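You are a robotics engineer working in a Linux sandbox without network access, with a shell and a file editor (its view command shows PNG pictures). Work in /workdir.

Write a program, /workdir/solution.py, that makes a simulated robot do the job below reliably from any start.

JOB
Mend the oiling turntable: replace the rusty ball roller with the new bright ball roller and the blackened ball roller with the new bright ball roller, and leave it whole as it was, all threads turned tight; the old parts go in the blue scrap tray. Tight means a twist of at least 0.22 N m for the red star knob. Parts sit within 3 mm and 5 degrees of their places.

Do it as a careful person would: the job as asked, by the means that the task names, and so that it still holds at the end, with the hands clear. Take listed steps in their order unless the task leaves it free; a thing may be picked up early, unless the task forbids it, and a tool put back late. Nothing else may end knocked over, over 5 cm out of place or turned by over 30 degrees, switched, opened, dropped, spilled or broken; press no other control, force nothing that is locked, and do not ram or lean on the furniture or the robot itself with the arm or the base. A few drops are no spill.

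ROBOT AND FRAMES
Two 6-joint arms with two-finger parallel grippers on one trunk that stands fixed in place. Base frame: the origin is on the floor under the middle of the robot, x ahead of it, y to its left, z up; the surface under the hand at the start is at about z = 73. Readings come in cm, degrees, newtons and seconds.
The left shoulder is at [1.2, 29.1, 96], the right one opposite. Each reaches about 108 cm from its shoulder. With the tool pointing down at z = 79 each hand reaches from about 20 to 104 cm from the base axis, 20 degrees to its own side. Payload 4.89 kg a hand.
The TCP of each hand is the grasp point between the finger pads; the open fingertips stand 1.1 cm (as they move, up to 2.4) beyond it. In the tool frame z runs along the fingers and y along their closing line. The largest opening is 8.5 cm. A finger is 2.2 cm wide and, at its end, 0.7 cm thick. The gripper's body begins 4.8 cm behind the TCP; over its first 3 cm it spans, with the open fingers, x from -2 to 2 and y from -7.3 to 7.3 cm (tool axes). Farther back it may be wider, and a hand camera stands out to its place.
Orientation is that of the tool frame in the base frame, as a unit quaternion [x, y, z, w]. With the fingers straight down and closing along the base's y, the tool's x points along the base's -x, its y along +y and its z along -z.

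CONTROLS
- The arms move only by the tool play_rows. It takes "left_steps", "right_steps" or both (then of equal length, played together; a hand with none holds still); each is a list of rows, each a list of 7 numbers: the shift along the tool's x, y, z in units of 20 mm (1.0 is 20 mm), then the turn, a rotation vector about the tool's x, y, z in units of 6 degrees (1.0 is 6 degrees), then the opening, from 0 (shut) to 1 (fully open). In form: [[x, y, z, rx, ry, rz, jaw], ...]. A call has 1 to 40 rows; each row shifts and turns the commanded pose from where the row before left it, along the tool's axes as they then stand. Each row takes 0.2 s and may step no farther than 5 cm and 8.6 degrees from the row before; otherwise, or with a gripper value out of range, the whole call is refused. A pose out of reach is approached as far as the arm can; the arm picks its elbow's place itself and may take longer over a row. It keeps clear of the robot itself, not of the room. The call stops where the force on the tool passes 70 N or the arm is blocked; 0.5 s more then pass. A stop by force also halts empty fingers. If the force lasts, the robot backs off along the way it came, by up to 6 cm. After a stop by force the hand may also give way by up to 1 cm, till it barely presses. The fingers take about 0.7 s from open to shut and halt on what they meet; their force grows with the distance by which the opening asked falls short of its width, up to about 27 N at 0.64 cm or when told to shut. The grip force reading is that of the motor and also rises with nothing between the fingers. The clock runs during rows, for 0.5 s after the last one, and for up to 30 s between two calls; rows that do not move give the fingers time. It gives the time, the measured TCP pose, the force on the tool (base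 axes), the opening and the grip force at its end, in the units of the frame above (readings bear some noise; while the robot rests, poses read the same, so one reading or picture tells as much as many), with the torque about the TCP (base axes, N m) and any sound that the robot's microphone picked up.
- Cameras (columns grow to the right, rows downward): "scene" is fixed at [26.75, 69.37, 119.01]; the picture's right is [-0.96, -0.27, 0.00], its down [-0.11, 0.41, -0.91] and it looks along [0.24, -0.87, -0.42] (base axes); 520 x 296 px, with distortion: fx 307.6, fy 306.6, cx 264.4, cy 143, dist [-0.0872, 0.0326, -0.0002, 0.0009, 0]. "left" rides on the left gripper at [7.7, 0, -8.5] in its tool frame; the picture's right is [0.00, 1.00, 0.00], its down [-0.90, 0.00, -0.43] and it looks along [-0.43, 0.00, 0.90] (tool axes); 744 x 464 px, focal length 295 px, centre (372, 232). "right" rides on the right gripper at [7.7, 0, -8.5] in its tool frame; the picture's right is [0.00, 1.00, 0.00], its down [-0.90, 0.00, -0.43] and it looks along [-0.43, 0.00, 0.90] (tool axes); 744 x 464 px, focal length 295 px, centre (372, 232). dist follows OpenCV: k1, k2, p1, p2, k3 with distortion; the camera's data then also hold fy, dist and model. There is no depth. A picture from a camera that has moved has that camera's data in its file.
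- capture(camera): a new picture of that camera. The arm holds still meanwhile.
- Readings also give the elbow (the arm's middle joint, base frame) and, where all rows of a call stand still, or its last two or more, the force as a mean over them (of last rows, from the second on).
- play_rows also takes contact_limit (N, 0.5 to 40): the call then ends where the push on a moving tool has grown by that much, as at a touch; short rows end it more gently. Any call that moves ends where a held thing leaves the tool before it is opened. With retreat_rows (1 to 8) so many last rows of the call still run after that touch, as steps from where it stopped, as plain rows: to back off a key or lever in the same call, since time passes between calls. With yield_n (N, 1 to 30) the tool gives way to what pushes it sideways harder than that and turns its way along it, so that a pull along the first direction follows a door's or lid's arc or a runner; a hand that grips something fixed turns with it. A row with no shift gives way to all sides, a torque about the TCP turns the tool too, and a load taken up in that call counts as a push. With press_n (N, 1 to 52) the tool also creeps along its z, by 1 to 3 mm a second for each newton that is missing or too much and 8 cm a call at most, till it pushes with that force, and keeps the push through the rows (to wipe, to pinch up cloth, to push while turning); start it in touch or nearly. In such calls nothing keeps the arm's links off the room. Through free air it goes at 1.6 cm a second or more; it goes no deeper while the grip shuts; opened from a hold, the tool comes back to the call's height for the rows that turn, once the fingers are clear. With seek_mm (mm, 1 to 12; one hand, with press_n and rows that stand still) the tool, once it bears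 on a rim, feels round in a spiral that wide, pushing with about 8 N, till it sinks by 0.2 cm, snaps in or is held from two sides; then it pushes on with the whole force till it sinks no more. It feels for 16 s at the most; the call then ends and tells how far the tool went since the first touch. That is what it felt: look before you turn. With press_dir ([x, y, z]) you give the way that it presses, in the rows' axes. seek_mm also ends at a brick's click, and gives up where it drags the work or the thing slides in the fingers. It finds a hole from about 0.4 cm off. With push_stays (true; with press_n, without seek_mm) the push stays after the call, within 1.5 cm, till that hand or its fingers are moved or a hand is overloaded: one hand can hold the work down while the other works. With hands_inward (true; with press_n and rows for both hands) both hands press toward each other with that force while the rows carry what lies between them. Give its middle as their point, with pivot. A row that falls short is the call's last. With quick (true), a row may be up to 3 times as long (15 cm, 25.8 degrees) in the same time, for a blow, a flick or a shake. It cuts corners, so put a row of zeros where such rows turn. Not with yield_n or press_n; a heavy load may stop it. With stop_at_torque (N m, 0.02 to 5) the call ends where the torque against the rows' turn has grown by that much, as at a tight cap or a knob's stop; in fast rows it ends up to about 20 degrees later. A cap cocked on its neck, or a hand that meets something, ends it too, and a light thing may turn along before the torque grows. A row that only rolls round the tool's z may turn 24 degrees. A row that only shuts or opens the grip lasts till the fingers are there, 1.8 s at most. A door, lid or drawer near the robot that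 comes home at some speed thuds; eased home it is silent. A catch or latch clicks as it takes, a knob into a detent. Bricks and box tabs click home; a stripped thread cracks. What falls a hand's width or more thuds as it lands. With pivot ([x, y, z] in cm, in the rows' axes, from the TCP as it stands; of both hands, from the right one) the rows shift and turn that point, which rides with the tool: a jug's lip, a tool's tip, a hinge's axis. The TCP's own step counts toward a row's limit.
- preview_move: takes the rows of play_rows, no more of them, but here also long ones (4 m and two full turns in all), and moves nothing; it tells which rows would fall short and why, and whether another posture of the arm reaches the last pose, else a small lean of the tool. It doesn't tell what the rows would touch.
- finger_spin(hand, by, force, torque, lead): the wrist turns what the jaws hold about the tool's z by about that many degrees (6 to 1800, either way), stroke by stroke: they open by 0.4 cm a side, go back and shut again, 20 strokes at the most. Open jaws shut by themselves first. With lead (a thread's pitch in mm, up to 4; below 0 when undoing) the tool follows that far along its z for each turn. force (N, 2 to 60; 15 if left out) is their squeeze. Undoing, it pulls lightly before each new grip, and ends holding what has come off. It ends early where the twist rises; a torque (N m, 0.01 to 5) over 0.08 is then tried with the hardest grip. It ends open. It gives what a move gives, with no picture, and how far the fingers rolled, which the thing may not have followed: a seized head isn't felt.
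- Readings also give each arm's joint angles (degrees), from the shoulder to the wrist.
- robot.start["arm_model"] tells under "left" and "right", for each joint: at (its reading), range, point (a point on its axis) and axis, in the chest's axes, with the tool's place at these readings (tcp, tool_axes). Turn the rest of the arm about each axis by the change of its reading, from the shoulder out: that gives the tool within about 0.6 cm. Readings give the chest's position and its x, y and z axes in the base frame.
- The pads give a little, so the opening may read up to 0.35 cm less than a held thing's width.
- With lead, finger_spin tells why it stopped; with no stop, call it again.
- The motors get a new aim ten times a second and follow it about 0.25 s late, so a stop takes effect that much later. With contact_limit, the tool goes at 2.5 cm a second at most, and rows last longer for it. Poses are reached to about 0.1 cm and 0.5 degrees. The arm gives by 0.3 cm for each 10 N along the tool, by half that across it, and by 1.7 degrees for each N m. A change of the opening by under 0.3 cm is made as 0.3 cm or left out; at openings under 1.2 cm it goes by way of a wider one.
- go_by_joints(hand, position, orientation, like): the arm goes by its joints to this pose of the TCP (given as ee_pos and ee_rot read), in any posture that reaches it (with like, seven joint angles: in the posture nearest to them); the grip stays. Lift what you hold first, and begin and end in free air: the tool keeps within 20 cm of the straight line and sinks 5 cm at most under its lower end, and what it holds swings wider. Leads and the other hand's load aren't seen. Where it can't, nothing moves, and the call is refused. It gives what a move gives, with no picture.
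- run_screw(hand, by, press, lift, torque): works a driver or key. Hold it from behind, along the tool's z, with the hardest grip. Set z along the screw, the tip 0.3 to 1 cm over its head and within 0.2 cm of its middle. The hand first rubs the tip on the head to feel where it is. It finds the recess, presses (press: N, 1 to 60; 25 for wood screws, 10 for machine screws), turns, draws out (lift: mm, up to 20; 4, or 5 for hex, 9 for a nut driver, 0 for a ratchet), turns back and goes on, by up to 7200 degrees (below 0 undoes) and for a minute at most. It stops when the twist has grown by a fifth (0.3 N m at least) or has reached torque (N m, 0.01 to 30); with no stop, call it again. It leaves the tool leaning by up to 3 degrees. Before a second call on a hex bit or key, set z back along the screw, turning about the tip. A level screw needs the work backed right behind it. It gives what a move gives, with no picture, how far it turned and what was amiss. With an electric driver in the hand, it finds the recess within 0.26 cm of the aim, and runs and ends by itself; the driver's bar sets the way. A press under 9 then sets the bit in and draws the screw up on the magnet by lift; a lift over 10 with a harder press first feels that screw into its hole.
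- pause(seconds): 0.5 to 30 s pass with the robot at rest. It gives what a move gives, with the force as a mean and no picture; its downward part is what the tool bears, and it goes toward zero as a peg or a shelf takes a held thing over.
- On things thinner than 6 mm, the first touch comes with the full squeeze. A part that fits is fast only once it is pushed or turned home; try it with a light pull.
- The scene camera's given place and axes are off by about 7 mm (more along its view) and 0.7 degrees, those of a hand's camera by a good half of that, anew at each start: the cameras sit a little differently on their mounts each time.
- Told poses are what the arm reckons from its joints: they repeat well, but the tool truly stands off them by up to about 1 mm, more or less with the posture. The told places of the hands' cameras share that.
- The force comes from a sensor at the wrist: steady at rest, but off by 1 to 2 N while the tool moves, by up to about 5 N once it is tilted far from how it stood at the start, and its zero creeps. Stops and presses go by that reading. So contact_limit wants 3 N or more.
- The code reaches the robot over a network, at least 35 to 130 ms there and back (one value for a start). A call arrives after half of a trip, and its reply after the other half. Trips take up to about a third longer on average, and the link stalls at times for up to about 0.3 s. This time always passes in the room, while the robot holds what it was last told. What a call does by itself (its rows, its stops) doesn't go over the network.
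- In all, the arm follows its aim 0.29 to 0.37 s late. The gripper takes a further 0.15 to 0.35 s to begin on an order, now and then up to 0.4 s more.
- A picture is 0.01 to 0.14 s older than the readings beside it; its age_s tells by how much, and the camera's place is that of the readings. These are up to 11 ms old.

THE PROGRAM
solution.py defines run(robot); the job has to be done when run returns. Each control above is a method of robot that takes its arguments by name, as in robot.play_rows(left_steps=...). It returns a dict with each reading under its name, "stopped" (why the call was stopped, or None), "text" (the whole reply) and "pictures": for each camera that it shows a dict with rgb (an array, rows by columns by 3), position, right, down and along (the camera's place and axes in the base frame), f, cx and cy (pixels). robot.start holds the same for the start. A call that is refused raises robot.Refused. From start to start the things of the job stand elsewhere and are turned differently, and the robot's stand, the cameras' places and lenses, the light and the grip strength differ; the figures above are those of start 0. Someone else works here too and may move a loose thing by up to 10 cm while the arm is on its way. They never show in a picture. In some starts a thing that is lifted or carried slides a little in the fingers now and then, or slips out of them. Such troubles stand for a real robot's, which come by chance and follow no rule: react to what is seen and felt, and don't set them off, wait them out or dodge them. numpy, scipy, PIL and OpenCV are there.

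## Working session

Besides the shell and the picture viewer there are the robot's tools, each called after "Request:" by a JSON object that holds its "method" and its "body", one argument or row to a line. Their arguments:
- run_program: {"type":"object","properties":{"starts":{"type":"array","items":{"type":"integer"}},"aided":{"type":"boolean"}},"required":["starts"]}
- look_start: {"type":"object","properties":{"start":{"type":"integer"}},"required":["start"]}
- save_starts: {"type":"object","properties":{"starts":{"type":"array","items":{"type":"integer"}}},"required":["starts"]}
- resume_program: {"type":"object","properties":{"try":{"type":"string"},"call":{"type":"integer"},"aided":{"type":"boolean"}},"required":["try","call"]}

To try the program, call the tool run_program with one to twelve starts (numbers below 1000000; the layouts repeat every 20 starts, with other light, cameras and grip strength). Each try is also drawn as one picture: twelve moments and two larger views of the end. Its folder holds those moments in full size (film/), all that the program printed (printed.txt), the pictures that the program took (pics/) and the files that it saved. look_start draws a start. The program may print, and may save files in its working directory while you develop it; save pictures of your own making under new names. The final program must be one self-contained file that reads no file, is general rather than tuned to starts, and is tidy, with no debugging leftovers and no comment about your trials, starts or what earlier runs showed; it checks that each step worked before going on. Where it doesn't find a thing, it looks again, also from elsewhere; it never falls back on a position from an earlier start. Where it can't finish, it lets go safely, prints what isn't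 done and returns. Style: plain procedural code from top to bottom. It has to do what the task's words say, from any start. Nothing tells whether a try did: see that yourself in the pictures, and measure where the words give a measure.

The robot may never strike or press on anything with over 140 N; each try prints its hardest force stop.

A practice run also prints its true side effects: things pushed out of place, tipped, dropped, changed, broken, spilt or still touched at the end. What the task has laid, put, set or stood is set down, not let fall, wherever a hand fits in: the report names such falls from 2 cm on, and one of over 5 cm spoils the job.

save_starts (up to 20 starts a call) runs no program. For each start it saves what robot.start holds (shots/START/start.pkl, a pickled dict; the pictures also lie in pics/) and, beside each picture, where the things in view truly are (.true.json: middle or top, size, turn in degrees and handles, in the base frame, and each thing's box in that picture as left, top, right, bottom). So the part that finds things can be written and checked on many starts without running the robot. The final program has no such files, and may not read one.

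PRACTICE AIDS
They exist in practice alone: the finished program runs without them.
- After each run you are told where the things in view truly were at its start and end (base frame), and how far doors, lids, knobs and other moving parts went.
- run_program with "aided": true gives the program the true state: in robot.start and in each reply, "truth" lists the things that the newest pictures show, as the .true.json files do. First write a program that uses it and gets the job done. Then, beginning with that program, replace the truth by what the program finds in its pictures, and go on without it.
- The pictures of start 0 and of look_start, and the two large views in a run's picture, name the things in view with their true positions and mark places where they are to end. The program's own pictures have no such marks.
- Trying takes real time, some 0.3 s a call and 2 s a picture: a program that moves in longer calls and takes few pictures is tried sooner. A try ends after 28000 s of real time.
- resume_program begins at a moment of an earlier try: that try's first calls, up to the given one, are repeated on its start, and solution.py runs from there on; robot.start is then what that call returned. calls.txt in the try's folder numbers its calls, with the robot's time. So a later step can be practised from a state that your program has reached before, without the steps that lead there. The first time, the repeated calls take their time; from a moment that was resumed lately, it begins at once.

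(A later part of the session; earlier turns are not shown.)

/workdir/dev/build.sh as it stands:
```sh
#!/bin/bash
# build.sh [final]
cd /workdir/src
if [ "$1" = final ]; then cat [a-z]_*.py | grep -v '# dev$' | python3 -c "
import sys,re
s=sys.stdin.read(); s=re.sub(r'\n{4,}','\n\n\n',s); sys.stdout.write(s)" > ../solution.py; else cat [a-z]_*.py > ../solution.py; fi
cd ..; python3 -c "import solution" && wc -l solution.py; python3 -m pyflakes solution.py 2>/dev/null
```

```bash
cd /workdir && cat src/e_find.py src/e_roller.py
```

```text
# ---------------------------------------------------------------- finding things

def survey(job, shift=0.0):
    """Pictures of the whole bench."""
    rise(job, 26)
    set_opening(job, FULL_GAP)
    views = []
    for x, y, z, yaw, pitch in ((40, 16, 38, 0, 5), (44, 30, 38, 0, -15), (44, 0, 38, 0, -15), (38, -27, 36, 0, -10),
                                (28, -18, 35, 0, 5), (33, -14, 32, -90, 0), (33, -42, 32, 90, 0)):
        turn_to(job, yaw, pitch)
        move(job, np.array([x + shift, y + 2 * shift, z]) - hand_axes(yaw, pitch) @ CAMERA)
        views.append(look(job))
    return views


def views_of(job, place, height=16.0, yaw=0.0):
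    """Two pictures of a place from above, a hand's width apart."""
    rise(job)
    turn_to(job, yaw)
    job.opening = FULL_GAP
    ahead, left = hand_axes(yaw)[:2, :2].T * [[-1], [1]]
    spots = [place[:2] + 2.5 * ahead + aside * left for aside in (6, -3)]
    views = []
    for spot in sorted(spots, key=lambda spot: np.linalg.norm(spot - tcp(job)[:2])):
        move(job, np.r_[spot, height])
        views.append(look(job))
    return views


def pockets(job):
    return circle(np.radians(job.pocket_angle + 72 * np.arange(5)), np.r_[job.stud[:2], SEAT['roller']], POCKET_CIRCLE)


def spot_part(job, views, name, xs, ys, feet, enough=0.3):
    """The place in an area that shows an upright part's rings and colour best, if any does so well enough."""
    part, cell = PARTS[name], xs[1] - xs[0]
    inner, outer, face_height = part.face
    pad = int(outer / cell)
    radii = np.hypot(*np.mgrid[-pad:pad + 1, -pad:pad + 1]) * cell
    band = ((radii > inner) & (radii < outer)).astype(np.float32)
    allowed = np.ones((len(xs), len(ys)), bool)
    for place in others(job, name):
        allowed &= np.linalg.norm(plane(xs, ys, 0)[..., :2] - place[:2], axis=2) > 2.0
    best, best_score = None, 0.0
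    for foot in feet:
        face = plane(xs, ys, foot + face_height)
        total = count = 0
        for view in views:
            seen = in_sight(job, view, face)
            coloured = cv2.filter2D(np.float32(shows(job, view, face, part.colour)), -1, band / band.sum())
            total = total + seen * np.minimum(coloured / 0.6, 1) ** 2 * rings_map(job, view, xs, ys, part.rings, foot)
            count = count + seen
        score = allowed * total / np.maximum(count, min(2, len(views)))
        i, j = np.unravel_index(score.argmax(), score.shape)
        if score[i, j] > best_score:
            best, best_score = np.array([xs[i], ys[j], foot]), score[i, j]
    log(job, '   spot', name, best, 'score', float(best_score))  # dev
    return best if best_score > enough else None


def others(job, name):
    """The places of everything that could be taken for this part."""
    if name in ('knob', 'disc'):
        return []
    taken = [foot for other, foot in job.places.items() if other != name and (other == 'washer' or 'roller' in other)]
    return taken + list(pockets(job)[job.sound])


def spot_anywhere(job, views, name):
    cell = 0.3 if name == 'disc' else 0.15
    return spot_part(job, views, name, np.arange(16, 70, cell), np.arange(-52, 42, cell), (0, 0.6))


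def look_closely(job, name, near, yaw):
    """A part's exact place, if it is within 2 cm of a point. Notes the axis of a roller that has fallen over."""
    part, is_roller = PARTS[name], 'roller' in name
    views = views_of(job, near, 20 if name == 'disc' else 16, yaw)
    xs, ys = (v + np.arange(-2, 2, 0.2 if name == 'disc' else 0.08) for v in near[:2])
    feet = max(near[2], 0) + np.array([-0.6, -0.3, 0, 0.3, 0.6])
    foot = spot_part(job, views, name, xs, ys, feet[feet > -0.2], 0.66 if is_roller else 0.3)
    job.poles.pop(name, None)
    if foot is None and is_roller:
        middle = spot_roller(job, views, name, near, 0, 0.1)
        if middle is None:
            return None
        views += views_of(job, middle, 16, yaw - 90 if yaw > -45 else yaw + 90)
        for span in (1.4, 0.6):
            score, middle, pole = roller_pose(job, views, name, middle, span, span, directions(1000))
        log(job, '   pose', float(score), middle, pole)  # dev
        if score < 0.15:
            return None
        foot = middle - FLANGE * UP
        if pole[2] < np.cos(np.radians(12)):
            job.poles[name] = pole
            return foot
    if foot is not None and name == 'disc':
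        job.cone_angle = cone_angle(job, views, foot)
    return None if foot is None else fit_rings(job, views, part.rings, foot, 1.0)[0]


def guesses(job, name):
    """Where a part may be, and from which side to look: where it was last, round about, anywhere on the bench."""
    last = job.places[name]
    yield last, 0
    for yaw in (0, 80, -90):
        views = views_of(job, last, 26 if name == 'disc' else 22, yaw)
        xs, ys = (v + np.arange(-14, 14, 0.2 if name == 'disc' else 0.12) for v in last[:2])
        yield spot_part(job, views, name, xs, ys, np.arange(0, 9.1, 0.5)), yaw
        if 'roller' in name:
            yield spot_roller(job, views, name, last, 14, 0.13), yaw
    for shift in (0, 4):
        views = survey(job, shift)
        yield spot_anywhere(job, views, name), 0
        if 'roller' in name:
            yield spot_roller(job, views, name, np.array([45, -5]), 40, 0.08), 0


def find(job, name):
    for near, yaw in guesses(job, name):
        foot = None if near is None else look_closely(job, name, near, yaw)
        if foot is not None:
            job.places[name] = foot
            log(job, 'FOUND', name, foot, job.poles.get(name, ''), true(job, name))  # dev
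            return foot
    raise Unfinished(f'the {name} is nowhere to be seen')


def cone_angle(job, views, foot):
    """The direction of one of the disc's three cones."""
    angles = np.radians(np.arange(360))
    points = circle(angles, foot + 2 * UP, 7.5)[None]
    yellow = sum(shows(job, view, points, 'yellow')[0] for view in views)
    return np.degrees(np.angle(np.sum(yellow * np.exp(3j * angles)))) / 3


def spot_tray(job, views):
    """The blue tray's middle and axes, from where all pictures see it at the height of its rim."""
    xs, ys = np.arange(14, 72, 0.2), np.arange(-50, 50, 0.2)
    rim = plane(xs, ys, 3.0)
    seen = [in_sight(job, view, rim) for view in views]
    blue = sum(shows(job, view, rim, 'blue') & sight for view, sight in zip(views, seen))
    labels, _ = ndimage.label(ndimage.binary_fill_holes((blue > 0) & (blue > 0.75 * sum(seen))))
    sizes = np.bincount(labels.ravel())
    for label in 1 + np.argsort(-sizes[1:])[:3]:
        middle, sides, angle = cv2.minAreaRect(rim[labels == label][:, :2].astype(np.float32))
        log(job, 'tray', np.array(middle), np.array(sides), float(angle), true(job, 'blue scrap'))  # dev
        if abs(max(sides) - 13) < 1.6 and abs(min(sides) - 10) < 1.6:
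            angle = np.radians(angle + 90 * (sides[1] > sides[0]))
            return SimpleNamespace(middle=np.array(middle),
                                   axes=np.array([[np.cos(angle), -np.sin(angle)], [np.sin(angle), np.cos(angle)]]))
    return None


def find_tray(job):
    for height, yaw in ((22, 0), (28, -90)):
        tray = spot_tray(job, views_of(job, job.tray.middle, height, yaw))
        if tray:
            break
    job.tray = tray or spot_tray(job, survey(job)) or job.tray
    if not tray and not spot_tray(job, views_of(job, job.tray.middle, 22)):
        raise Unfinished('the blue tray is nowhere to be seen')


def read_base(job):
    """Measure the bare base, and tell the colour of the roller in each pocket (None if there is none)."""
    views = views_of(job, job.stud, 19)
    try:
        job.stud = measure(job, views, BASE_RINGS, job.stud, 2)
    except Mishap:
        job.stud = best_rings(job, views_of(job, job.stud, 28), BASE_RINGS[:1], job.stud, 12, 0.25)[0]
        views = views_of(job, job.stud, 19)
        job.stud = measure(job, views, BASE_RINGS, job.stud, 2)
    xs, ys = (v + np.arange(-7.5, 7.5, 0.1) for v in job.stud[:2])
    filled, empty = (np.mean([rings_map(job, view, xs, ys, rings, SEAT['roller']) for view in views], 0)
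                     for rings in (ROLLER['rings'], POCKET_RINGS))
    turns = job.pocket_angle + np.arange(-36, 36, 0.25)
    spots = (circle(np.radians(turns[:, None] + 72 * np.arange(5)), 7.5, POCKET_CIRCLE)[..., :2] / 0.1).transpose(2, 0, 1)
    filled, empty = (ndimage.map_coordinates(score, spots, order=1) for score in (filled, empty))
    best = (np.maximum(filled, 0.8 * empty)).sum(1).argmax()
    job.pocket_angle = turns[best]
    colours = []
    for pocket, score in zip(pockets(job), filled[best]):
        face = np.stack([circle(np.linspace(0, 6.2, 30), pocket + [0, 0, 2.35], radius) for radius in (0.9, 1.05, 1.2)])
        votes = {colour: sum(shows(job, view, face, colour).sum() for view in views) for colour in ('steel', 'rust', 'soot')}
        colours.append(max(votes, key=votes.get) if score > 0.4 else None)
        log(job, '   pocket', pocket, 'score', float(score), {k: int(v) for k, v in votes.items()}, np.median(tints(sample(views[0].image, project(job, views[0], face))).reshape(-1, 3), 0) - job.grey)  # dev
    log(job, 'BASE', job.stud, float(job.pocket_angle), colours, true(job, 'base'))  # dev
    return colours


# ---------------------------------------------------------------- getting to know the scene

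def fit_mount(job, views):
    """Solve for the camera's mount and the stud's place from the knob's hole and the disc's rim."""
    marks = [(radius, SEAT[name] + height) for name in ('knob', 'disc') for radius, height in PARTS[name].rings[:1]]
    spreads = np.r_[0.4, 0.4, 0.4, 0.007, 0.007, 0.007, 1, 1, 0.02, 0.02]
    guess = np.r_[np.zeros(6), job.stud[:2], 0, 0]

    def model(numbers):
        camera = SimpleNamespace(mount=numbers[:6], bench=job.bench)
        middles = numbers[6:8], numbers[6:8] + numbers[8:]
        return camera, [(np.r_[middle, height], radius) for middle, (radius, height) in zip(middles, marks)]

    def middles_seen(numbers):
        camera, rings = model(numbers)
        return np.ravel([[project(camera, view, middle) for middle, _ in rings] for view in views])

    found = np.ravel([[project(job, view, best_rings(job, [view], [mark], job.stud, 2.2, cell)[0] + [0, 0, mark[1]])
                       for mark, cell in zip(marks, (0.05, 0.15))] for view in views])
    rough = least_squares(lambda trial: np.r_[4 * soften(middles_seen(trial) - found, 4), (trial - guess) / spreads], guess).x
    numbers, share = fit_edges(views, model, rough, spreads, (6, 3, 1.5))
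    job.mount, job.stud = numbers[:6], np.r_[numbers[6:8], 0]
    log(job, 'mount', numbers[:3], numbers[3:6] * 100, 'stud', job.stud, 'disc', numbers[8:], 'bench', float(job.bench), 'share', float(share), true(job, 'base'))  # dev
    return share > 0.55


def calibrate(job):
    """Find the camera's true place by looking at the turntable from all sides, and the bench's height by touch."""
    move(job, job.stud + [0, 0, 24])
    views = []
    for yaw, aside in ((90, 5), (0, -5), (-90, 5), (-170, -5)):
        turn_to(job, yaw)
        for place in sorted([job.stud + [0, 0, 15], job.stud + [-1, 0, 22] + aside * hand_axes(yaw)[:, 1]],
                            key=lambda place: np.linalg.norm(place - tcp(job))):
            go(job, place)
            views.append(look(job))
    if not fit_mount(job, views):
        return False
    go(job, job.stud + [0, 0, CLEAR])
    turn_to(job, 0)
    set_opening(job, 0)
    on_knob = job.stud + [0, 0, SEAT['knob'] + PARTS['knob'].top + fingertip(0) - 0.03]
    go(job, on_knob + [0, 0, 1.5])
    higher = lower(job, on_knob - [0, 0, 1.5], 3, 0.1) - 1.5
    if not job.last['stopped']:
        return False
    job.bench += higher
    rise(job)
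    if not fit_mount(job, views):
        return False
    job.places.update({name: job.stud + [0, 0, SEAT[name]] for name in ('knob', 'washer', 'disc')})
    job.cone_angle = job.first_cone_angle = cone_angle(job, views, job.places['disc'])
    return True


def get_bearings(job):
    park_right_hand(job)
    for shift in (0, 4, -4):
        views = survey(job, shift)
        job.grey = np.nanmedian([bare_bench(job, view)[1] for view in views], 0)
        job.stud, score = best_rings(job, views[:5], [(9.5, SEAT['disc'] + 1.14)], np.array([48, -5, 0]), 35, 0.4)
        log(job, 'turntable', job.stud, float(score), 'grey', job.grey)  # dev
        if score < 0.15 or not calibrate(job):
            continue
        job.tray = spot_tray(job, views)
        for name in ('first new roller', 'second new roller'):
            job.places.pop(name, None)
            foot = spot_anywhere(job, views, name)
            if foot is not None:
                job.places[name] = foot
        if job.tray and len(job.places) == 5:
            map_bench(job, views)
            return
    raise Unfinished('the turntable, the tray and both new rollers were not all found')



# ---------------------------------------------------------------- a roller in any attitude

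def directions(count):
    """Unit vectors spread evenly over the sphere."""
    up, around = np.linspace(-1, 1, count), 2.39996 * np.arange(count)
    return np.c_[np.sqrt(1 - up ** 2) * np.cos(around), np.sqrt(1 - up ** 2) * np.sin(around), up]


def roller_outlines(poles, eye, has_ball):
    """For each direction of a roller's axis, the short strokes that outline it for an eye in this direction.

    Returns their middles, counted from the middle of the flange, and their extents (zero where hidden).
    """
    pole = poles[:, None]
    side = np.cross(pole, eye) + 1e-9
    lean, facing = np.linalg.norm(side, axis=2, keepdims=True), pole @ eye[:, None]
    side, front = side / lean, np.cross(side / lean, pole)
    angles = np.linspace(0, 2 * np.pi, 40, endpoint=False)[:, None]
    cos, sin = np.cos(angles), np.sin(angles)
    cap = facing + 0.33 * lean * sin
    points, strokes = [], []
    for radius, height, seen in ((0.71, 2.45, cap > 0.15), (1.4, 2.22, (sin > 0) | (cap > 0)),
                                 (1.4, 1.2, (sin > 0) | (facing < 0) & ((abs(cos) > 0.79) | (lean < 0.25))),
                                 (1.1, 0.0, (facing < 0) | (lean * sin > 0.25 * facing))):
        points.append(height * pole + radius * (cos * side + sin * front))
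        strokes.append(seen * radius * angles[1] * (cos * front - sin * side))
    heights = np.arange(0.1, 2.2, 0.2)[:, None]
    for sign in (-1, 1):
        points.append(heights * pole + sign * np.where(heights > 1.2, 1.4, 1.1) * side)
        strokes.append(((heights > 1.2) | ((1.2 - heights) * lean > 0.87 * facing)) * 0.3 * pole)
    arc, crown = np.linspace(-0.9, 0.9, 9)[:, None], np.cross(eye, side)
    points.append(1.95 * pole + 0.85 * (np.cos(arc) * crown + np.sin(arc) * side))
    seen = has_ball & (lean * np.cos(arc) > 0.59) & (facing > -0.3)
    strokes.append(seen * 0.38 * (np.cos(arc) * side - np.sin(arc) * crown))
    return np.concatenate(points, 1) - FLANGE * pole, np.concatenate(strokes, 1)


def sharp_edges(job, view, xs, ys, height):
    """For each of twelve directions, how much a sharp edge running that way stands out at each place on a level."""
    cell = xs[1] - xs[0]
    level = np.log(np.maximum(sample(view.image, project(job, view, plane(xs, ys, height))), 0) + 20)
    level -= cv2.GaussianBlur(level, (0, 0), 0.15 / cell)
    gx, gy = cv2.Sobel(level, -1, 0, 1), cv2.Sobel(level, -1, 1, 0)
    across = np.dstack([((gy * np.cos(way) - gx * np.sin(way)) ** 2).sum(2) for way in np.arange(12) * np.pi / 12])
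    strength = np.float32(across / (across + (4.8 * cell) ** 2))
    return cv2.GaussianBlur(strength, (0, 0), 0.04 / cell) - cv2.GaussianBlur(strength, (0, 0), 0.5 / cell)


def outline_scores(job, view, name, poles, middles, cell):
    """How well the picture's edges follow a roller's outline, for each axis and each of some close-lying middles."""
    centre, camera = middles.mean(0), view.position - [0, 0, job.bench]
    eye = (camera - centre) / np.linalg.norm(camera - centre)
    points, strokes = (v[..., :2] - v[..., 2:] * eye[:2] / eye[2] for v in roller_outlines(poles, eye, 'new' in name))
    lengths = np.linalg.norm(strokes, axis=2)
    weights = np.float32(lengths / np.sqrt(18 * lengths.sum(1, keepdims=True)))
    ways = np.rint(np.arctan2(strokes[..., 1], strokes[..., 0]) * 12 / np.pi).astype(int) % 12
    spots = (camera + (middles - camera) * (centre[2] - camera[2]) / (middles[:, 2:] - camera[2]))[:, :2]
    spot_cells = np.rint((spots - spots.min(0)) / cell).astype(int)
    pad = int(abs(points).max() / cell) + 4
    xs, ys = (low + cell * np.arange(-pad, count + pad + 1) for low, count in zip(spots.min(0), spot_cells.max(0)))
    edges = np.moveaxis(sharp_edges(job, view, xs, ys, centre[2]), 2, 0).copy()
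    shifted = np.lib.stride_tricks.sliding_window_view(edges, spot_cells.max(0) + 1, (1, 2))
    return np.array([np.tensordot(weight[weight > 0], shifted[way, i, j][weight > 0], 1)[tuple(spot_cells.T)]
                     for weight, way, (i, j) in zip(weights, ways, np.rint(points / cell + pad).astype(int).swapaxes(1, 2))])


def roller_pose(job, views, name, near, span, depth, poles):
    """The best score, flange middle and axis for a roller within span of a point and depth of its height."""
    cell = 0.07 if span < 1 else 0.12
    steps = np.arange(-span, span, cell)
    middles = np.concatenate([plane(near[0] + steps, near[1] + steps, height)
                              for height in np.arange(max(near[2] - depth, 0.8), near[2] + depth, 2.5 * cell)])
    views = [view for view in views if in_sight(job, view, near[None, None]).all()]
    if len(views) < 2:
        return 0.0, near, UP
    around = circle(np.arange(8) * np.pi / 4, 0, 0.8)
    colours = ('steel', 'soot') if 'new' in name else (PARTS[name].colour,)
    coloured = np.mean([sum(shows(job, view, middles + shift, colour) for colour in colours)
                        for view in views for shift in around], 0).ravel()
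    trust, middles = np.clip(4 * coloured - 1, 0, 1), middles.reshape(-1, 3)
    for place in others(job, name):
        trust *= np.linalg.norm(middles[:, :2] - place[:2], axis=1) > 2.0
    if trust.max() < 0.5:
        return 0.0, near, UP
    profile = np.array([(1.1, 0), (1.4, 1.2), (1.4, 2.22), (0.4, 2.7) if 'new' in name else (0.71, 2.45)]) - [0, FLANGE]
    resting = (np.c_[np.sqrt(1 - poles[:, 2] ** 2), -poles[:, 2]] @ profile.T).max(1, keepdims=True)
    trust = trust * np.where(abs(middles[:, 2] - resting) < 0.22, 1.0, 0.78)  # most end up on the bench itself
    score = trust * np.mean([outline_scores(job, view, name, poles, middles, cell) for view in views], 0)
    i, j = np.unravel_index(score.argmax(), score.shape)
    return score[i, j], middles[j], poles[i]


def spot_roller(job, views, name, near, span, enough):
    """Search an area for a roller that may lie any way. Returns the middle of its flange, or None."""
    shifts = 5.0 * np.arange(-(span // 5), span // 5 + 1)
    rough = [roller_pose(job, views, name, tile, 2.6, 2.1, directions(250))
             for tile in plane(near[0] + shifts, near[1] + shifts, 2.9).reshape(-1, 3)]
    fine = [roller_pose(job, views, name, middle, 0.7, 0.7, directions(1000))
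            for _, middle, _ in sorted(rough, key=lambda found: -found[0])[:4]]
    log(job, '   rough', [(round(float(a), 2), b.round(1).tolist()) for a, b, c in fine])  # dev
    score, middle, _ = max(fine, key=lambda found: found[0])
    return middle if score > enough else None
```

```bash
cd /workdir && cat src/f_handle.py
```

```text
# ---------------------------------------------------------------- taking and placing parts

def hold(job, name, foot):
    """Note how a part that stands upright at this place lies in the hand."""
    job.held = SimpleNamespace(name=name, offset=axes(job).T @ (foot - tcp(job)), pitch=job.pitch, upright=True)
    check_hold(job, just_gripped=True)


def close_on(job, name):
    set_opening(job, 0)
    log(job, 'closed', name, feel(job))  # dev
    if abs(gap(job) - PARTS[name].width) > 0.45:
        raise Mishap(f'the fingers did not close on the {name}')


def hand_for(job, foot):
    """Where the TCP has to be for the held part to stand at this place."""
    return foot - hand_axes(job.yaw, job.pitch) @ job.held.offset


def take(job, name):
    """Grip a part that has just been found, with a last look from right above it."""
    part, foot = PARTS[name], job.places[name]
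    turn_to(job, *choose_attitude(job, name, foot + part.grip * UP, np.zeros(3), all_round((0, 12, -12))))
    job.opening = part.width + 1.6
    go(job, np.r_[foot[:2], CLEAR])
    job.blocked_yaws.append(job.yaw)
    if lower(job, foot + (part.grip + (5.5 if name == 'disc' else 3.5)) * UP, 4, 0.5) > 0.5:
        raise Mishap(f'the hand met something above the {name}')
    foot = job.places[name] = measure(job, [look(job)], part.rings, foot)
    settle(job, foot + (part.grip + 1.6) * UP, 0.09)
    if name == 'washer' and foot[2] < SEAT['washer'] - 0.5:
        touching = foot + fingertip(job.opening) * UP
        if lower(job, touching - 0.5 * UP, 3, 0.15) > 0.75:
            raise Mishap('a finger came down on the washer')
        foot[2] = tcp(job)[2] - fingertip(gap(job))
        go(job, foot + (fingertip(part.width) + 0.05) * UP)
    elif lower(job, foot + part.grip * UP, 5) > 0.4:
        raise Mishap(f'a finger met something beside the {name}')
    close_on(job, name)
    job.blocked_yaws.pop()
    hold(job, name, foot)


def check_hold(job, just_gripped=False):
    """See how the part lies in the fingers. One that seems to have moved toward the camera's side has slid down."""
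    name, part = job.held.name, PARTS[job.held.name]
    view = look(job)
    if not job.held.upright:
        return view
    expected = in_hand(job, view, job.held.offset)
    foot, score = best_rings(job, [view], part.rings, expected, 1.2, 0.12 if name == 'disc' else 0.06)
    foot, _, share = fit_rings(job, [view], part.rings, foot)
    fixed = foot  # dev
    aside = (foot - expected) @ view.axes[:, 0]
    if aside > 0.08 and not just_gripped:
        sight = foot + [0, 0, part.rings[-1][1]] - in_hand(job, view, CAMERA)
        foot = fit_rings(job, [view], part.rings, foot - sight * aside / (sight @ view.axes[:, 0]))[0]
    loose, lean, loose_share = fit_rings(job, [view], part.rings, foot, 1.0, 0.0, 5.0)  # dev
    job.held.offset = job.held.offset + view.axes.T @ (foot - expected)
    log(job, 'HOLD', name, 'score', float(score), 'fixed', view.axes.T @ (fixed - expected), float(share), 'loose', view.axes.T @ (loose - foot), float(lean), float(loose_share), 'offset', job.held.offset, true_offset(job, view), 'SLID' if aside > 0.08 and not just_gripped else '')  # dev
    return view


def let_go(job):
    name = job.held.name
    job.places[name] = tcp(job) + axes(job) @ job.held.offset
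    set_opening(job, PARTS[name].width + 1.4)
    log(job, 'let go', name, job.places[name], feel(job))  # dev


def carry_to(job, foot, liked=None):
    """Carry the held part over a place and turn the hand so that it has room there."""
    carry(job, foot)
    attitudes = all_round([job.held.pitch], job.yaw if liked is None else liked)
    if job.held.name != 'disc':
        turn_to(job, *choose_attitude(job, job.held.name, foot, job.held.offset, attitudes))
    go(job, np.r_[hand_for(job, foot)[:2], tcp(job)[2]])


def set_down(job, foot):
    """Lower the held part until it stands, and let go of it."""
    goal = hand_for(job, foot)
    go(job, goal + [0, 0, 3.0 if job.held.name == 'disc' else 2.0], 1.5)
    high = lower(job, goal - UP, 3, 0.3) - 1
    if high > 0.8:
        high = lower(job, goal - UP, 6, 0.3) - 1
    log(job, 'set down', job.held.name, float(high), feel(job))  # dev
    if high > 1.5:
        raise Mishap(f'the {job.held.name} met something on its way down')
    let_go(job)


def put_aside(job):
    """Stand what the hand holds on a free spot, and open the hand."""
    if job.held:
        spot = free_spot(job, job.held.name, PARTS[job.held.name].radius + 4)
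        carry_to(job, spot)
        set_down(job, spot)
    elif job.opening == 0:
        set_opening(job, min(gap(job) + 1.5, FULL_GAP))
    rise(job)


def take_fallen(job, name, lean):
    """Grip a roller that lies or leans, across its flange or, where there is no room for that, by its ends.

    With lean, the hand comes from the side of the ball if it can. Returns the pitch at which
    the roller would stand upright in the hand (None if held by its ends) and the hand's yaw from its axis.
    """
    width, middle, pole = PARTS[name].width, job.places[name] + FLANGE * UP, job.poles[name]
    tilt, toward = np.degrees([np.arccos(pole[2]), np.arctan2(pole[1], pole[0])])
    attitudes = [(toward + 180 * k, 0.0, 0.35 - 0.02 * (k % 2 == 0)) for k in range(-2, 2)]
    if lean:
        attitudes += [(toward + 180 * k, np.clip(tilt if k % 2 else -tilt, *PITCH_RANGE), 0.0) for k in range(-2, 2)]
    if abs(tilt - 90) < 22:
        attitudes += [(toward + 180 * k + 90, 0.0, 0.55) for k in range(-2, 2)]
    attitudes = [(yaw, pitch, dislike + 0.0002 * abs(yaw)) for yaw, pitch, dislike in attitudes if -215 < yaw < 145]
    yaw, pitch = choose_attitude(job, name, middle, (fingertip(width) - 0.6) * UP, attitudes, 0.9)
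    side = round(np.cos(np.radians(yaw - toward)))
    along = hand_axes(yaw, pitch)[:, 2]
    goal = middle - (side == 0) * 0.3 * pole - (fingertip(width) - 0.6) * along
    turn_to(job, yaw, pitch)
    job.opening = width + 1.6
    go(job, np.r_[(goal - 2.5 * along)[:2], CLEAR])
    job.blocked_yaws.append(yaw)
    if lower(job, goal - 2.5 * along, 4, 0.5) > 0.4 or lower(job, goal, 3, 0.3) > 0.45:
        raise Mishap(f'a finger met something beside the {name}')
    close_on(job, name)
    job.blocked_yaws.pop()
    job.held = SimpleNamespace(name=name, offset=axes(job).T @ (middle - tcp(job)) + FLANGE * UP, pitch=0.0, upright=False)
    go(job, goal - 1.5 * along + UP, 0.7)
    job.pitch = 0.0
    go(job, tcp(job) + 2 * UP, 0.7)
    return pitch + side * tilt if side else None, yaw - toward


def stand_up(job, name):
    """Set a fallen roller on its foot by leaning the hand over, or else lay it where there is room for that."""
    upright, turn = take_fallen(job, name, lean=True)
    can_stand = upright is not None and abs(upright - np.clip(upright, *PITCH_RANGE)) < 22
    if upright is not None:
        job.held.pitch = np.clip(upright if can_stand else upright - 90 * np.sign(upright), *PITCH_RANGE)
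    job.held.offset -= FLANGE * (UP + UP @ hand_axes(0, job.held.pitch))
    spot = free_spot(job, name, 11)
    if can_stand:
        carry_to(job, spot)
    else:
        carry(job, spot)
        leans = [(yaw, PITCH_RANGE[0], 0.002 * abs(yaw)) for yaw in YAWS if (yaw + turn + 170) % 360 <= 270]
        yaw, _ = choose_attitude(job, name, spot + 2.6 * UP, np.zeros(3), leans)
        turn_to(job, (yaw + turn + 170) % 360 - 170, job.held.pitch)
        go(job, np.r_[hand_for(job, spot)[:2], tcp(job)[2]])
    set_down(job, spot)


def bring(job, name, is_there, put, pick_up=take):
    """Move a part until a look shows that it is where it belongs."""
    job.blocked_yaws = []
    for _ in range(12):
        try:
            put_aside(job)
            if is_there(find(job, name)):
                return
            if name in job.poles and 'new' in name:
                stand_up(job, name)
            else:
                pick_up(job, name)
                put()
        except Mishap as mishap:
            print(f'Trying again: {mishap}.')
            log(job, 'MISHAP', mishap, feel(job))  # dev
    raise Unfinished(f'the {name} could not be brought to its place')


def nudges(step):
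    """Small shifts to try, nearest first, when a part misses its seat."""
    yield np.zeros(3)
    for radius, count in ((step, 6), (2 * step, 10)):
        yield from circle(np.arange(count) * 2 * np.pi * (count // 2 + 1 if count > 6 else 1) / count + np.pi, 0, radius)


def fit_onto(job, seat, rim, step, deep, pushes=()):
    """Lower the held part into its seat. It first has to pass a rim this much higher, and counts as in below deep."""
    for nudge in nudges(step):
        goal = hand_for(job, seat) + nudge
        settle(job, goal + [0, 0, rim + 0.4])
        high = lower(job, goal - [0, 0, 0.3], 3.5, 0.15) - 0.3
        log(job, 'fit', job.held.name, 'nudge', nudge, 'high', float(high), feel(job))  # dev
        for push in pushes:
            if 0.15 < high < rim + 0.1:
                play(job, [np.zeros(6)] * 5, press_n=push, press_dir=[*map(float, -UP @ axes(job))])
                high = tcp(job)[2] - goal[2]
                log(job, 'pushed', push, 'high', float(high), feel(job))  # dev
        if high < deep:
            return
        go(job, tcp(job) + [0, 0, 0.5])
    raise Mishap(f'the {job.held.name} does not go onto its seat')
```

```bash
cd /workdir && cat src/g_steps.py src/z_run.py
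```

```text
# ---------------------------------------------------------------- the knob's thread

def regrip_knob(job, height, wrist_angle):
    """Open, wind the wrist back, and grip the knob again where the camera sees it."""
    part = PARTS['knob']
    set_opening(job, part.width + 1.4)
    roll(job, wrist(job) - wrist_angle)
    job.stud = measure(job, [look(job)], part.rings, job.stud + [0, 0, height]) * [1, 1, 0]
    settle(job, job.stud + [0, 0, height + part.grip], 0.1)
    close_on(job, 'knob')


def knob_is_caught(job):
    """Pull lightly: a knob that is on its thread holds the hand back."""
    here = tcp(job)
    caught = not move(job, here + [0, 0, 0.5], 0.07, contact_limit=2.5)
    log(job, 'pull', caught, feel(job))  # dev
    return caught


def unscrew(job, name):
    """Take the knob, turning it off the stud if it is on it."""
    foot = job.places[name]
    if np.linalg.norm((foot - job.stud)[:2]) > 0.6 or foot[2] < SEAT[name] - 0.5:
        return take(job, name)
    height = max(foot[2], SEAT[name]) if foot[2] > SEAT[name] + 0.2 else SEAT[name]
    job.opening = PARTS[name].width + 1.4
    go(job, np.r_[job.stud[:2], CLEAR])
    lower(job, job.stud + [0, 0, height + PARTS[name].grip], 5)
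    for stroke in range(14):
        regrip_knob(job, height, -165)
        if stroke == 0:
            play(job, [[0, 0, 0, 0, 0, -1]] * 8, press_n=8)
            log(job, 'broke', feel(job))  # dev
        by = 165 - wrist(job)
        roll(job, -by, -THREAD * by / 360)
        log(job, 'undone', feel(job))  # dev
        height = min(height + THREAD * 330 / 360, STUD_TOP)
        if not knob_is_caught(job):
            hold(job, name, job.stud + [0, 0, tcp(job)[2] - PARTS[name].grip])
            return
    raise Unfinished('the knob does not come off')


def start_thread(job):
    """Set the held knob on the stud and turn it under a light push until it has caught."""
    for nudge in nudges(0.1):
        rise(job, STUD_TOP + 1.2 + PARTS['knob'].grip)
        turn_to(job, heading(job) + 160 - wrist(job), job.held.pitch)
        go(job, tcp(job))
        check_hold(job)
        goal = hand_for(job, job.stud + [0, 0, STUD_TOP]) + nudge
        settle(job, goal + [0, 0, 0.4])
        high = lower(job, goal - [0, 0, 0.6], 3, 0.1) - 0.6
        log(job, 'knob on', float(high), feel(job))  # dev
        roll(job, 320, press_n=4, pivot=[*map(float, job.held.offset)])
        log(job, 'knob turned', feel(job))  # dev
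        height = tcp(job)[2] - job.held.offset[2]
        if knob_is_caught(job):
            job.held = None
            return height
    raise Mishap('the knob does not catch its thread')


def wind(job, rows, step, twist):
    """Turn the knob clockwise, pushing down so that the base stays put. Returns whether it came to bear this twist."""
    play(job, [[0, 0, 0, 0, 0, step / 6]] * rows, press_n=8, stop_at_torque=twist)
    log(job, 'wind', twist, feel(job))  # dev
    return 'torque' in (job.last['stopped'] or '')


def run_down(job, height):
    """Turn the knob down, stroke by stroke, until it meets the washer."""
    for _ in range(14):
        regrip_knob(job, height, 160)
        if wind(job, 40, 8, 0.11) and height < SEAT['knob'] + 0.35:
            return
        height = max(height - THREAD * (160 - wrist(job)) / 360, SEAT['knob'])
    raise Unfinished('the knob does not run down its thread')


def tighten(job):
    """Twist the seated knob slowly, until a fresh grip meets the full twist almost at once."""
    twist, met = 1.35 * TIGHT, False
    for attempt in range(10):
        regrip_knob(job, SEAT['knob'], 60 + 25 * (attempt % 3))
        play(job, [np.zeros(6)] * 4, press_n=8, push_stays=True)
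        before, met_before = wrist(job), met
        met = wind(job, 20, 1.5, twist)
        if met and met_before and before - wrist(job) < 12:
            job.twist = twist
            break
        if not met and attempt > 1:
            twist = max(twist - 0.02, 1.1 * TIGHT)
    set_opening(job, PARTS['knob'].width + 1.4)
    if job.twist < TIGHT:
        raise Unfinished('the knob does not come tight')


# ---------------------------------------------------------------- the steps of the job

def on_stud(job, foot, name, slack=0.25):
    return np.linalg.norm((foot - job.stud)[:2]) < 0.3 and abs(foot[2] - SEAT[name]) < slack


def park(job, name, pick_up=take):
    """Stand a part of the turntable on the bench, keeping the best spot free for the disc."""
    def is_there(foot):
        clear = name == 'disc' or np.linalg.norm((foot - disc_spot)[:2]) > 13
        return clear and foot[2] < 0.3 and np.linalg.norm((foot - job.stud)[:2]) > 10 + PARTS[name].radius - 1

    def put():
        spot = disc_spot if name == 'disc' else free_spot(job, name, 7.5, disc_spot)
        if name != 'disc':
            carry(job, tcp(job))
            turn_to(job, 0, job.held.pitch)
        carry_to(job, spot)
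        check_hold(job)
        set_down(job, spot)

    disc_spot = free_spot(job, 'disc', 12)
    bring(job, name, is_there, put, pick_up)


def identify_rollers(job):
    for _ in range(3):
        colours = read_base(job)
        if colours.count('rust') == 1 and colours.count('soot') == 1:
            job.sound = [k for k, colour in enumerate(colours) if colour not in ('rust', 'soot')]
            job.worn = {'rusty roller': colours.index('rust'), 'blackened roller': colours.index('soot')}
            job.places.update({name: pockets(job)[k] for name, k in job.worn.items()})
            return
        job.stud = job.stud + [0.5, 0.5, 0]
    raise Unfinished('the worn rollers could not be told from the sound ones')


def scrap(job, name):
    """Stand a worn roller in the tray."""
    def is_there(foot):
        return foot[2] < 1.0 and (tray_offsets(job, foot) < [6, 4.5]).all()

    def pick_up(job, name):
        find_tray(job)
        if name in job.poles:
            take_fallen(job, name, lean=False)
        else:
            take(job, name)

    def put():
        spots = [np.r_[job.tray.middle + side * job.tray.axes[:, 0], 0.4] for side in (2.2, -2.2, 3.9, -3.9)]
        inside = [foot for other, foot in job.places.items() if other != name and is_there(foot)]
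        spot = max(spots, key=lambda spot: min([4.0] + [np.linalg.norm((spot - foot)[:2]) for foot in inside]))
        carry_to(job, spot)
        view = check_hold(job)
        floor = np.stack([circle(np.linspace(0, 6.2, 30), spot, radius) for radius in (0.7, 1.6, 2.4)])
        seen = in_sight(job, view, floor)
        blue = shows(job, view, floor, 'blue')[seen]
        log(job, 'tray floor', int(seen.sum()), float(blue.mean()))  # dev
        if blue.mean() < 0.6:
            raise Mishap('the tray is not where it was')
        set_down(job, spot)

    bring(job, name, is_there, put, pick_up)


def fit_roller(job, name, number):
    """Stand a new roller in the pocket with this number."""
    def is_there(foot):
        off = foot - pockets(job)[number]
        return name not in job.poles and np.linalg.norm(off[:2]) < 0.35 and abs(off[2]) < 0.3

    def put():
        carry_to(job, pockets(job)[number])
        go(job, hand_for(job, pockets(job)[number] + [0, 0, 6]), 1.5)
        seat = measure(job, [check_hold(job)], POCKET_RINGS, pockets(job)[number])
        fit_onto(job, seat, 1.2, 0.15, 0.6, (8, 14))
        let_go(job)

    read_base(job)
    bring(job, name, is_there, put)


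def replace_roller(job, worn, new):
    scrap(job, worn)
    fit_roller(job, new, job.worn[worn])


def bush_in_disc(job, view):
    """The place of the bush's foot in the held disc, and how far it has been pushed up."""
    hanging = in_hand(job, view, job.held.offset) - [0, 0, 1.65]
    foot, score = best_rings(job, [view], BUSH_RINGS, hanging, 0.2, 0.04, hanging[2] + np.arange(-0.2, 2.2, 0.1))
    log(job, 'bush', foot - hanging, float(score), true(job, 'bush'))  # dev
    if score < 0.2:
        raise Unfinished('the bush is not in the disc')
    if foot[2] - hanging[2] > 0.25:
        return foot, foot[2] - hanging[2]
    return measure(job, [view], BUSH_RINGS, hanging, 0.4), 0.0


def thread_disc(job):
    """Lower the disc until its bush has taken the stud, feeling round if the bush rides up on it."""
    view = check_hold(job)
    goal = in_hand(job, view, np.zeros(3)) + job.stud + [0, 0, STUD_TOP] - bush_in_disc(job, view)[0]
    settle(job, goal + [0, 0, 0.4], 0.05)
    lower(job, goal - [0, 0, 0.7], 4, 0.15)
    for radius in (0, 0.1, 0.2, 0.3):
        if radius:
            path = goal - [0, 0, 0.7] + circle(np.linspace(0, 4 * np.pi, 30), 0, np.linspace(radius - 0.1, radius, 30)[:, None])
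            path = np.vstack([tcp(job), path, goal - [0, 0, 0.7]])
            play(job, [np.r_[axes(job).T @ shift / 2, 0, 0, 0] for shift in np.diff(path, axis=0)], contact_limit=3)
        if bush_in_disc(job, look(job))[1] == 0:
            return
    raise Mishap('the bush does not take the stud')


def fit_disc(job):
    def pick_up(job, name):
        if read_base(job) != ['steel'] * 5:
            raise Unfinished('the base does not hold five bright rollers')
        take(job, name)

    def put():
        carry(job, job.stud)
        turn_to(job, job.yaw + (job.first_cone_angle - job.cone_angle + 60) % 120 - 60, job.held.pitch)
        go(job, tcp(job))
        thread_disc(job)
        home = np.r_[tcp(job)[:2], hand_for(job, job.stud + [0, 0, SEAT['disc']])[2]]
        high = lower(job, home - [0, 0, 0.4], 4, 0.3) - 0.4
        log(job, 'disc down', float(high), feel(job))  # dev
        let_go(job)

    bring(job, 'disc', lambda foot: on_stud(job, foot, 'disc'), put, pick_up)


def fit_washer(job):
    def put():
        carry_to(job, job.stud + [0, 0, SEAT['washer']], 0)
        go(job, hand_for(job, job.stud + [0, 0, STUD_TOP + 4.5]), 1.5)
        job.stud = measure(job, [check_hold(job)], BUSH_RINGS, job.stud + [0, 0, SEAT['bush']]) * [1, 1, 0]
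        fit_onto(job, job.stud + [0, 0, SEAT['washer']], STUD_TOP - SEAT['washer'], 0.12, 0.8)
        let_go(job)

    bring(job, 'washer', lambda foot: on_stud(job, foot, 'washer'), put)


def fit_knob(job):
    def put():
        carry_to(job, job.stud + [0, 0, STUD_TOP], 0)
        go(job, hand_for(job, job.stud + [0, 0, STUD_TOP + 4.5]), 1.5)
        washer = measure(job, [check_hold(job)], PARTS['washer'].rings, job.stud + [0, 0, SEAT['washer']])
        job.stud = washer * [1, 1, 0]
        run_down(job, start_thread(job))
        job.places['knob'] = job.stud + [0, 0, SEAT['knob']]
        tighten(job)

    bring(job, 'knob', lambda foot: job.twist >= TIGHT and on_stud(job, foot, 'knob'), put, unscrew)


def run(robot):
    job = SimpleNamespace(robot=robot, last=robot.start, opening=FULL_GAP, yaw=0.0, pitch=0.0, held=None,
                          bench=73.0, mount=np.zeros(6), places={}, poles={}, blocked_yaws=[], pocket_angle=0.0, sound=[], twist=0.0)
    job.calls = 0  # dev
    steps = [('find the things of the job', get_bearings),
             ('take off the knob', park, 'knob', unscrew),
             ('take off the washer', park, 'washer'),
             ('take off the disc', park, 'disc'),
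             ('find the worn rollers', identify_rollers),
             ('replace the rusty roller', replace_roller, 'rusty roller', 'first new roller'),
             ('replace the blackened roller', replace_roller, 'blackened roller', 'second new roller'),
             ('put back the disc', fit_disc),
             ('put back the washer', fit_washer),
             ('screw the knob tight', fit_knob)]
    try:
        while steps:
            log(job, '=====', steps[0][0], 'real %.0f' % (time.time() - T0))  # dev
            steps[0][1](job, *steps[0][2:])
            steps.pop(0)
        print(f'The turntable is mended; the knob took a twist of at least {job.twist:.2f} N m.')
    except (Mishap, Unfinished, robot.Refused) as reason:
        print(f'Stopped because {reason}. Not done: ' + '; '.join(step[0] for step in steps) + '.')
        log(job, 'GAVE UP', reason)  # dev
    try:
        put_aside(job)
        rise(job, 24)
    except (Mishap, Unfinished, robot.Refused) as reason:
        print(f'The hand could not be cleared because {reason}.')
    log(job, 'END real %.0f' % (time.time() - T0))  # dev
```

```bash
cd /workdir && cat dev/edit.py && sed -i "s/^DROPS = .*# dev$/DROPS = {}  # dev/" src/a_head.py && grep -n "^DROPS" src/a_head.py && bash dev/build.sh && ls runs | tail -5
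```

```text
def sub(p,a,b,new):
    p='/workdir/src/'+p; s=open(p).read(); i=s.index(a); j=s.index(b,i+1) if b else len(s); open(p,'w').write(s[:i]+new+s[j:])
def rep(p,a,b):
    p='/workdir/src/'+p; s=open(p).read(); assert s.count(a)==1,(a,s.count(a)); open(p,'w').write(s.replace(a,b))
88:DROPS = {}  # dev
1420 solution.py
```

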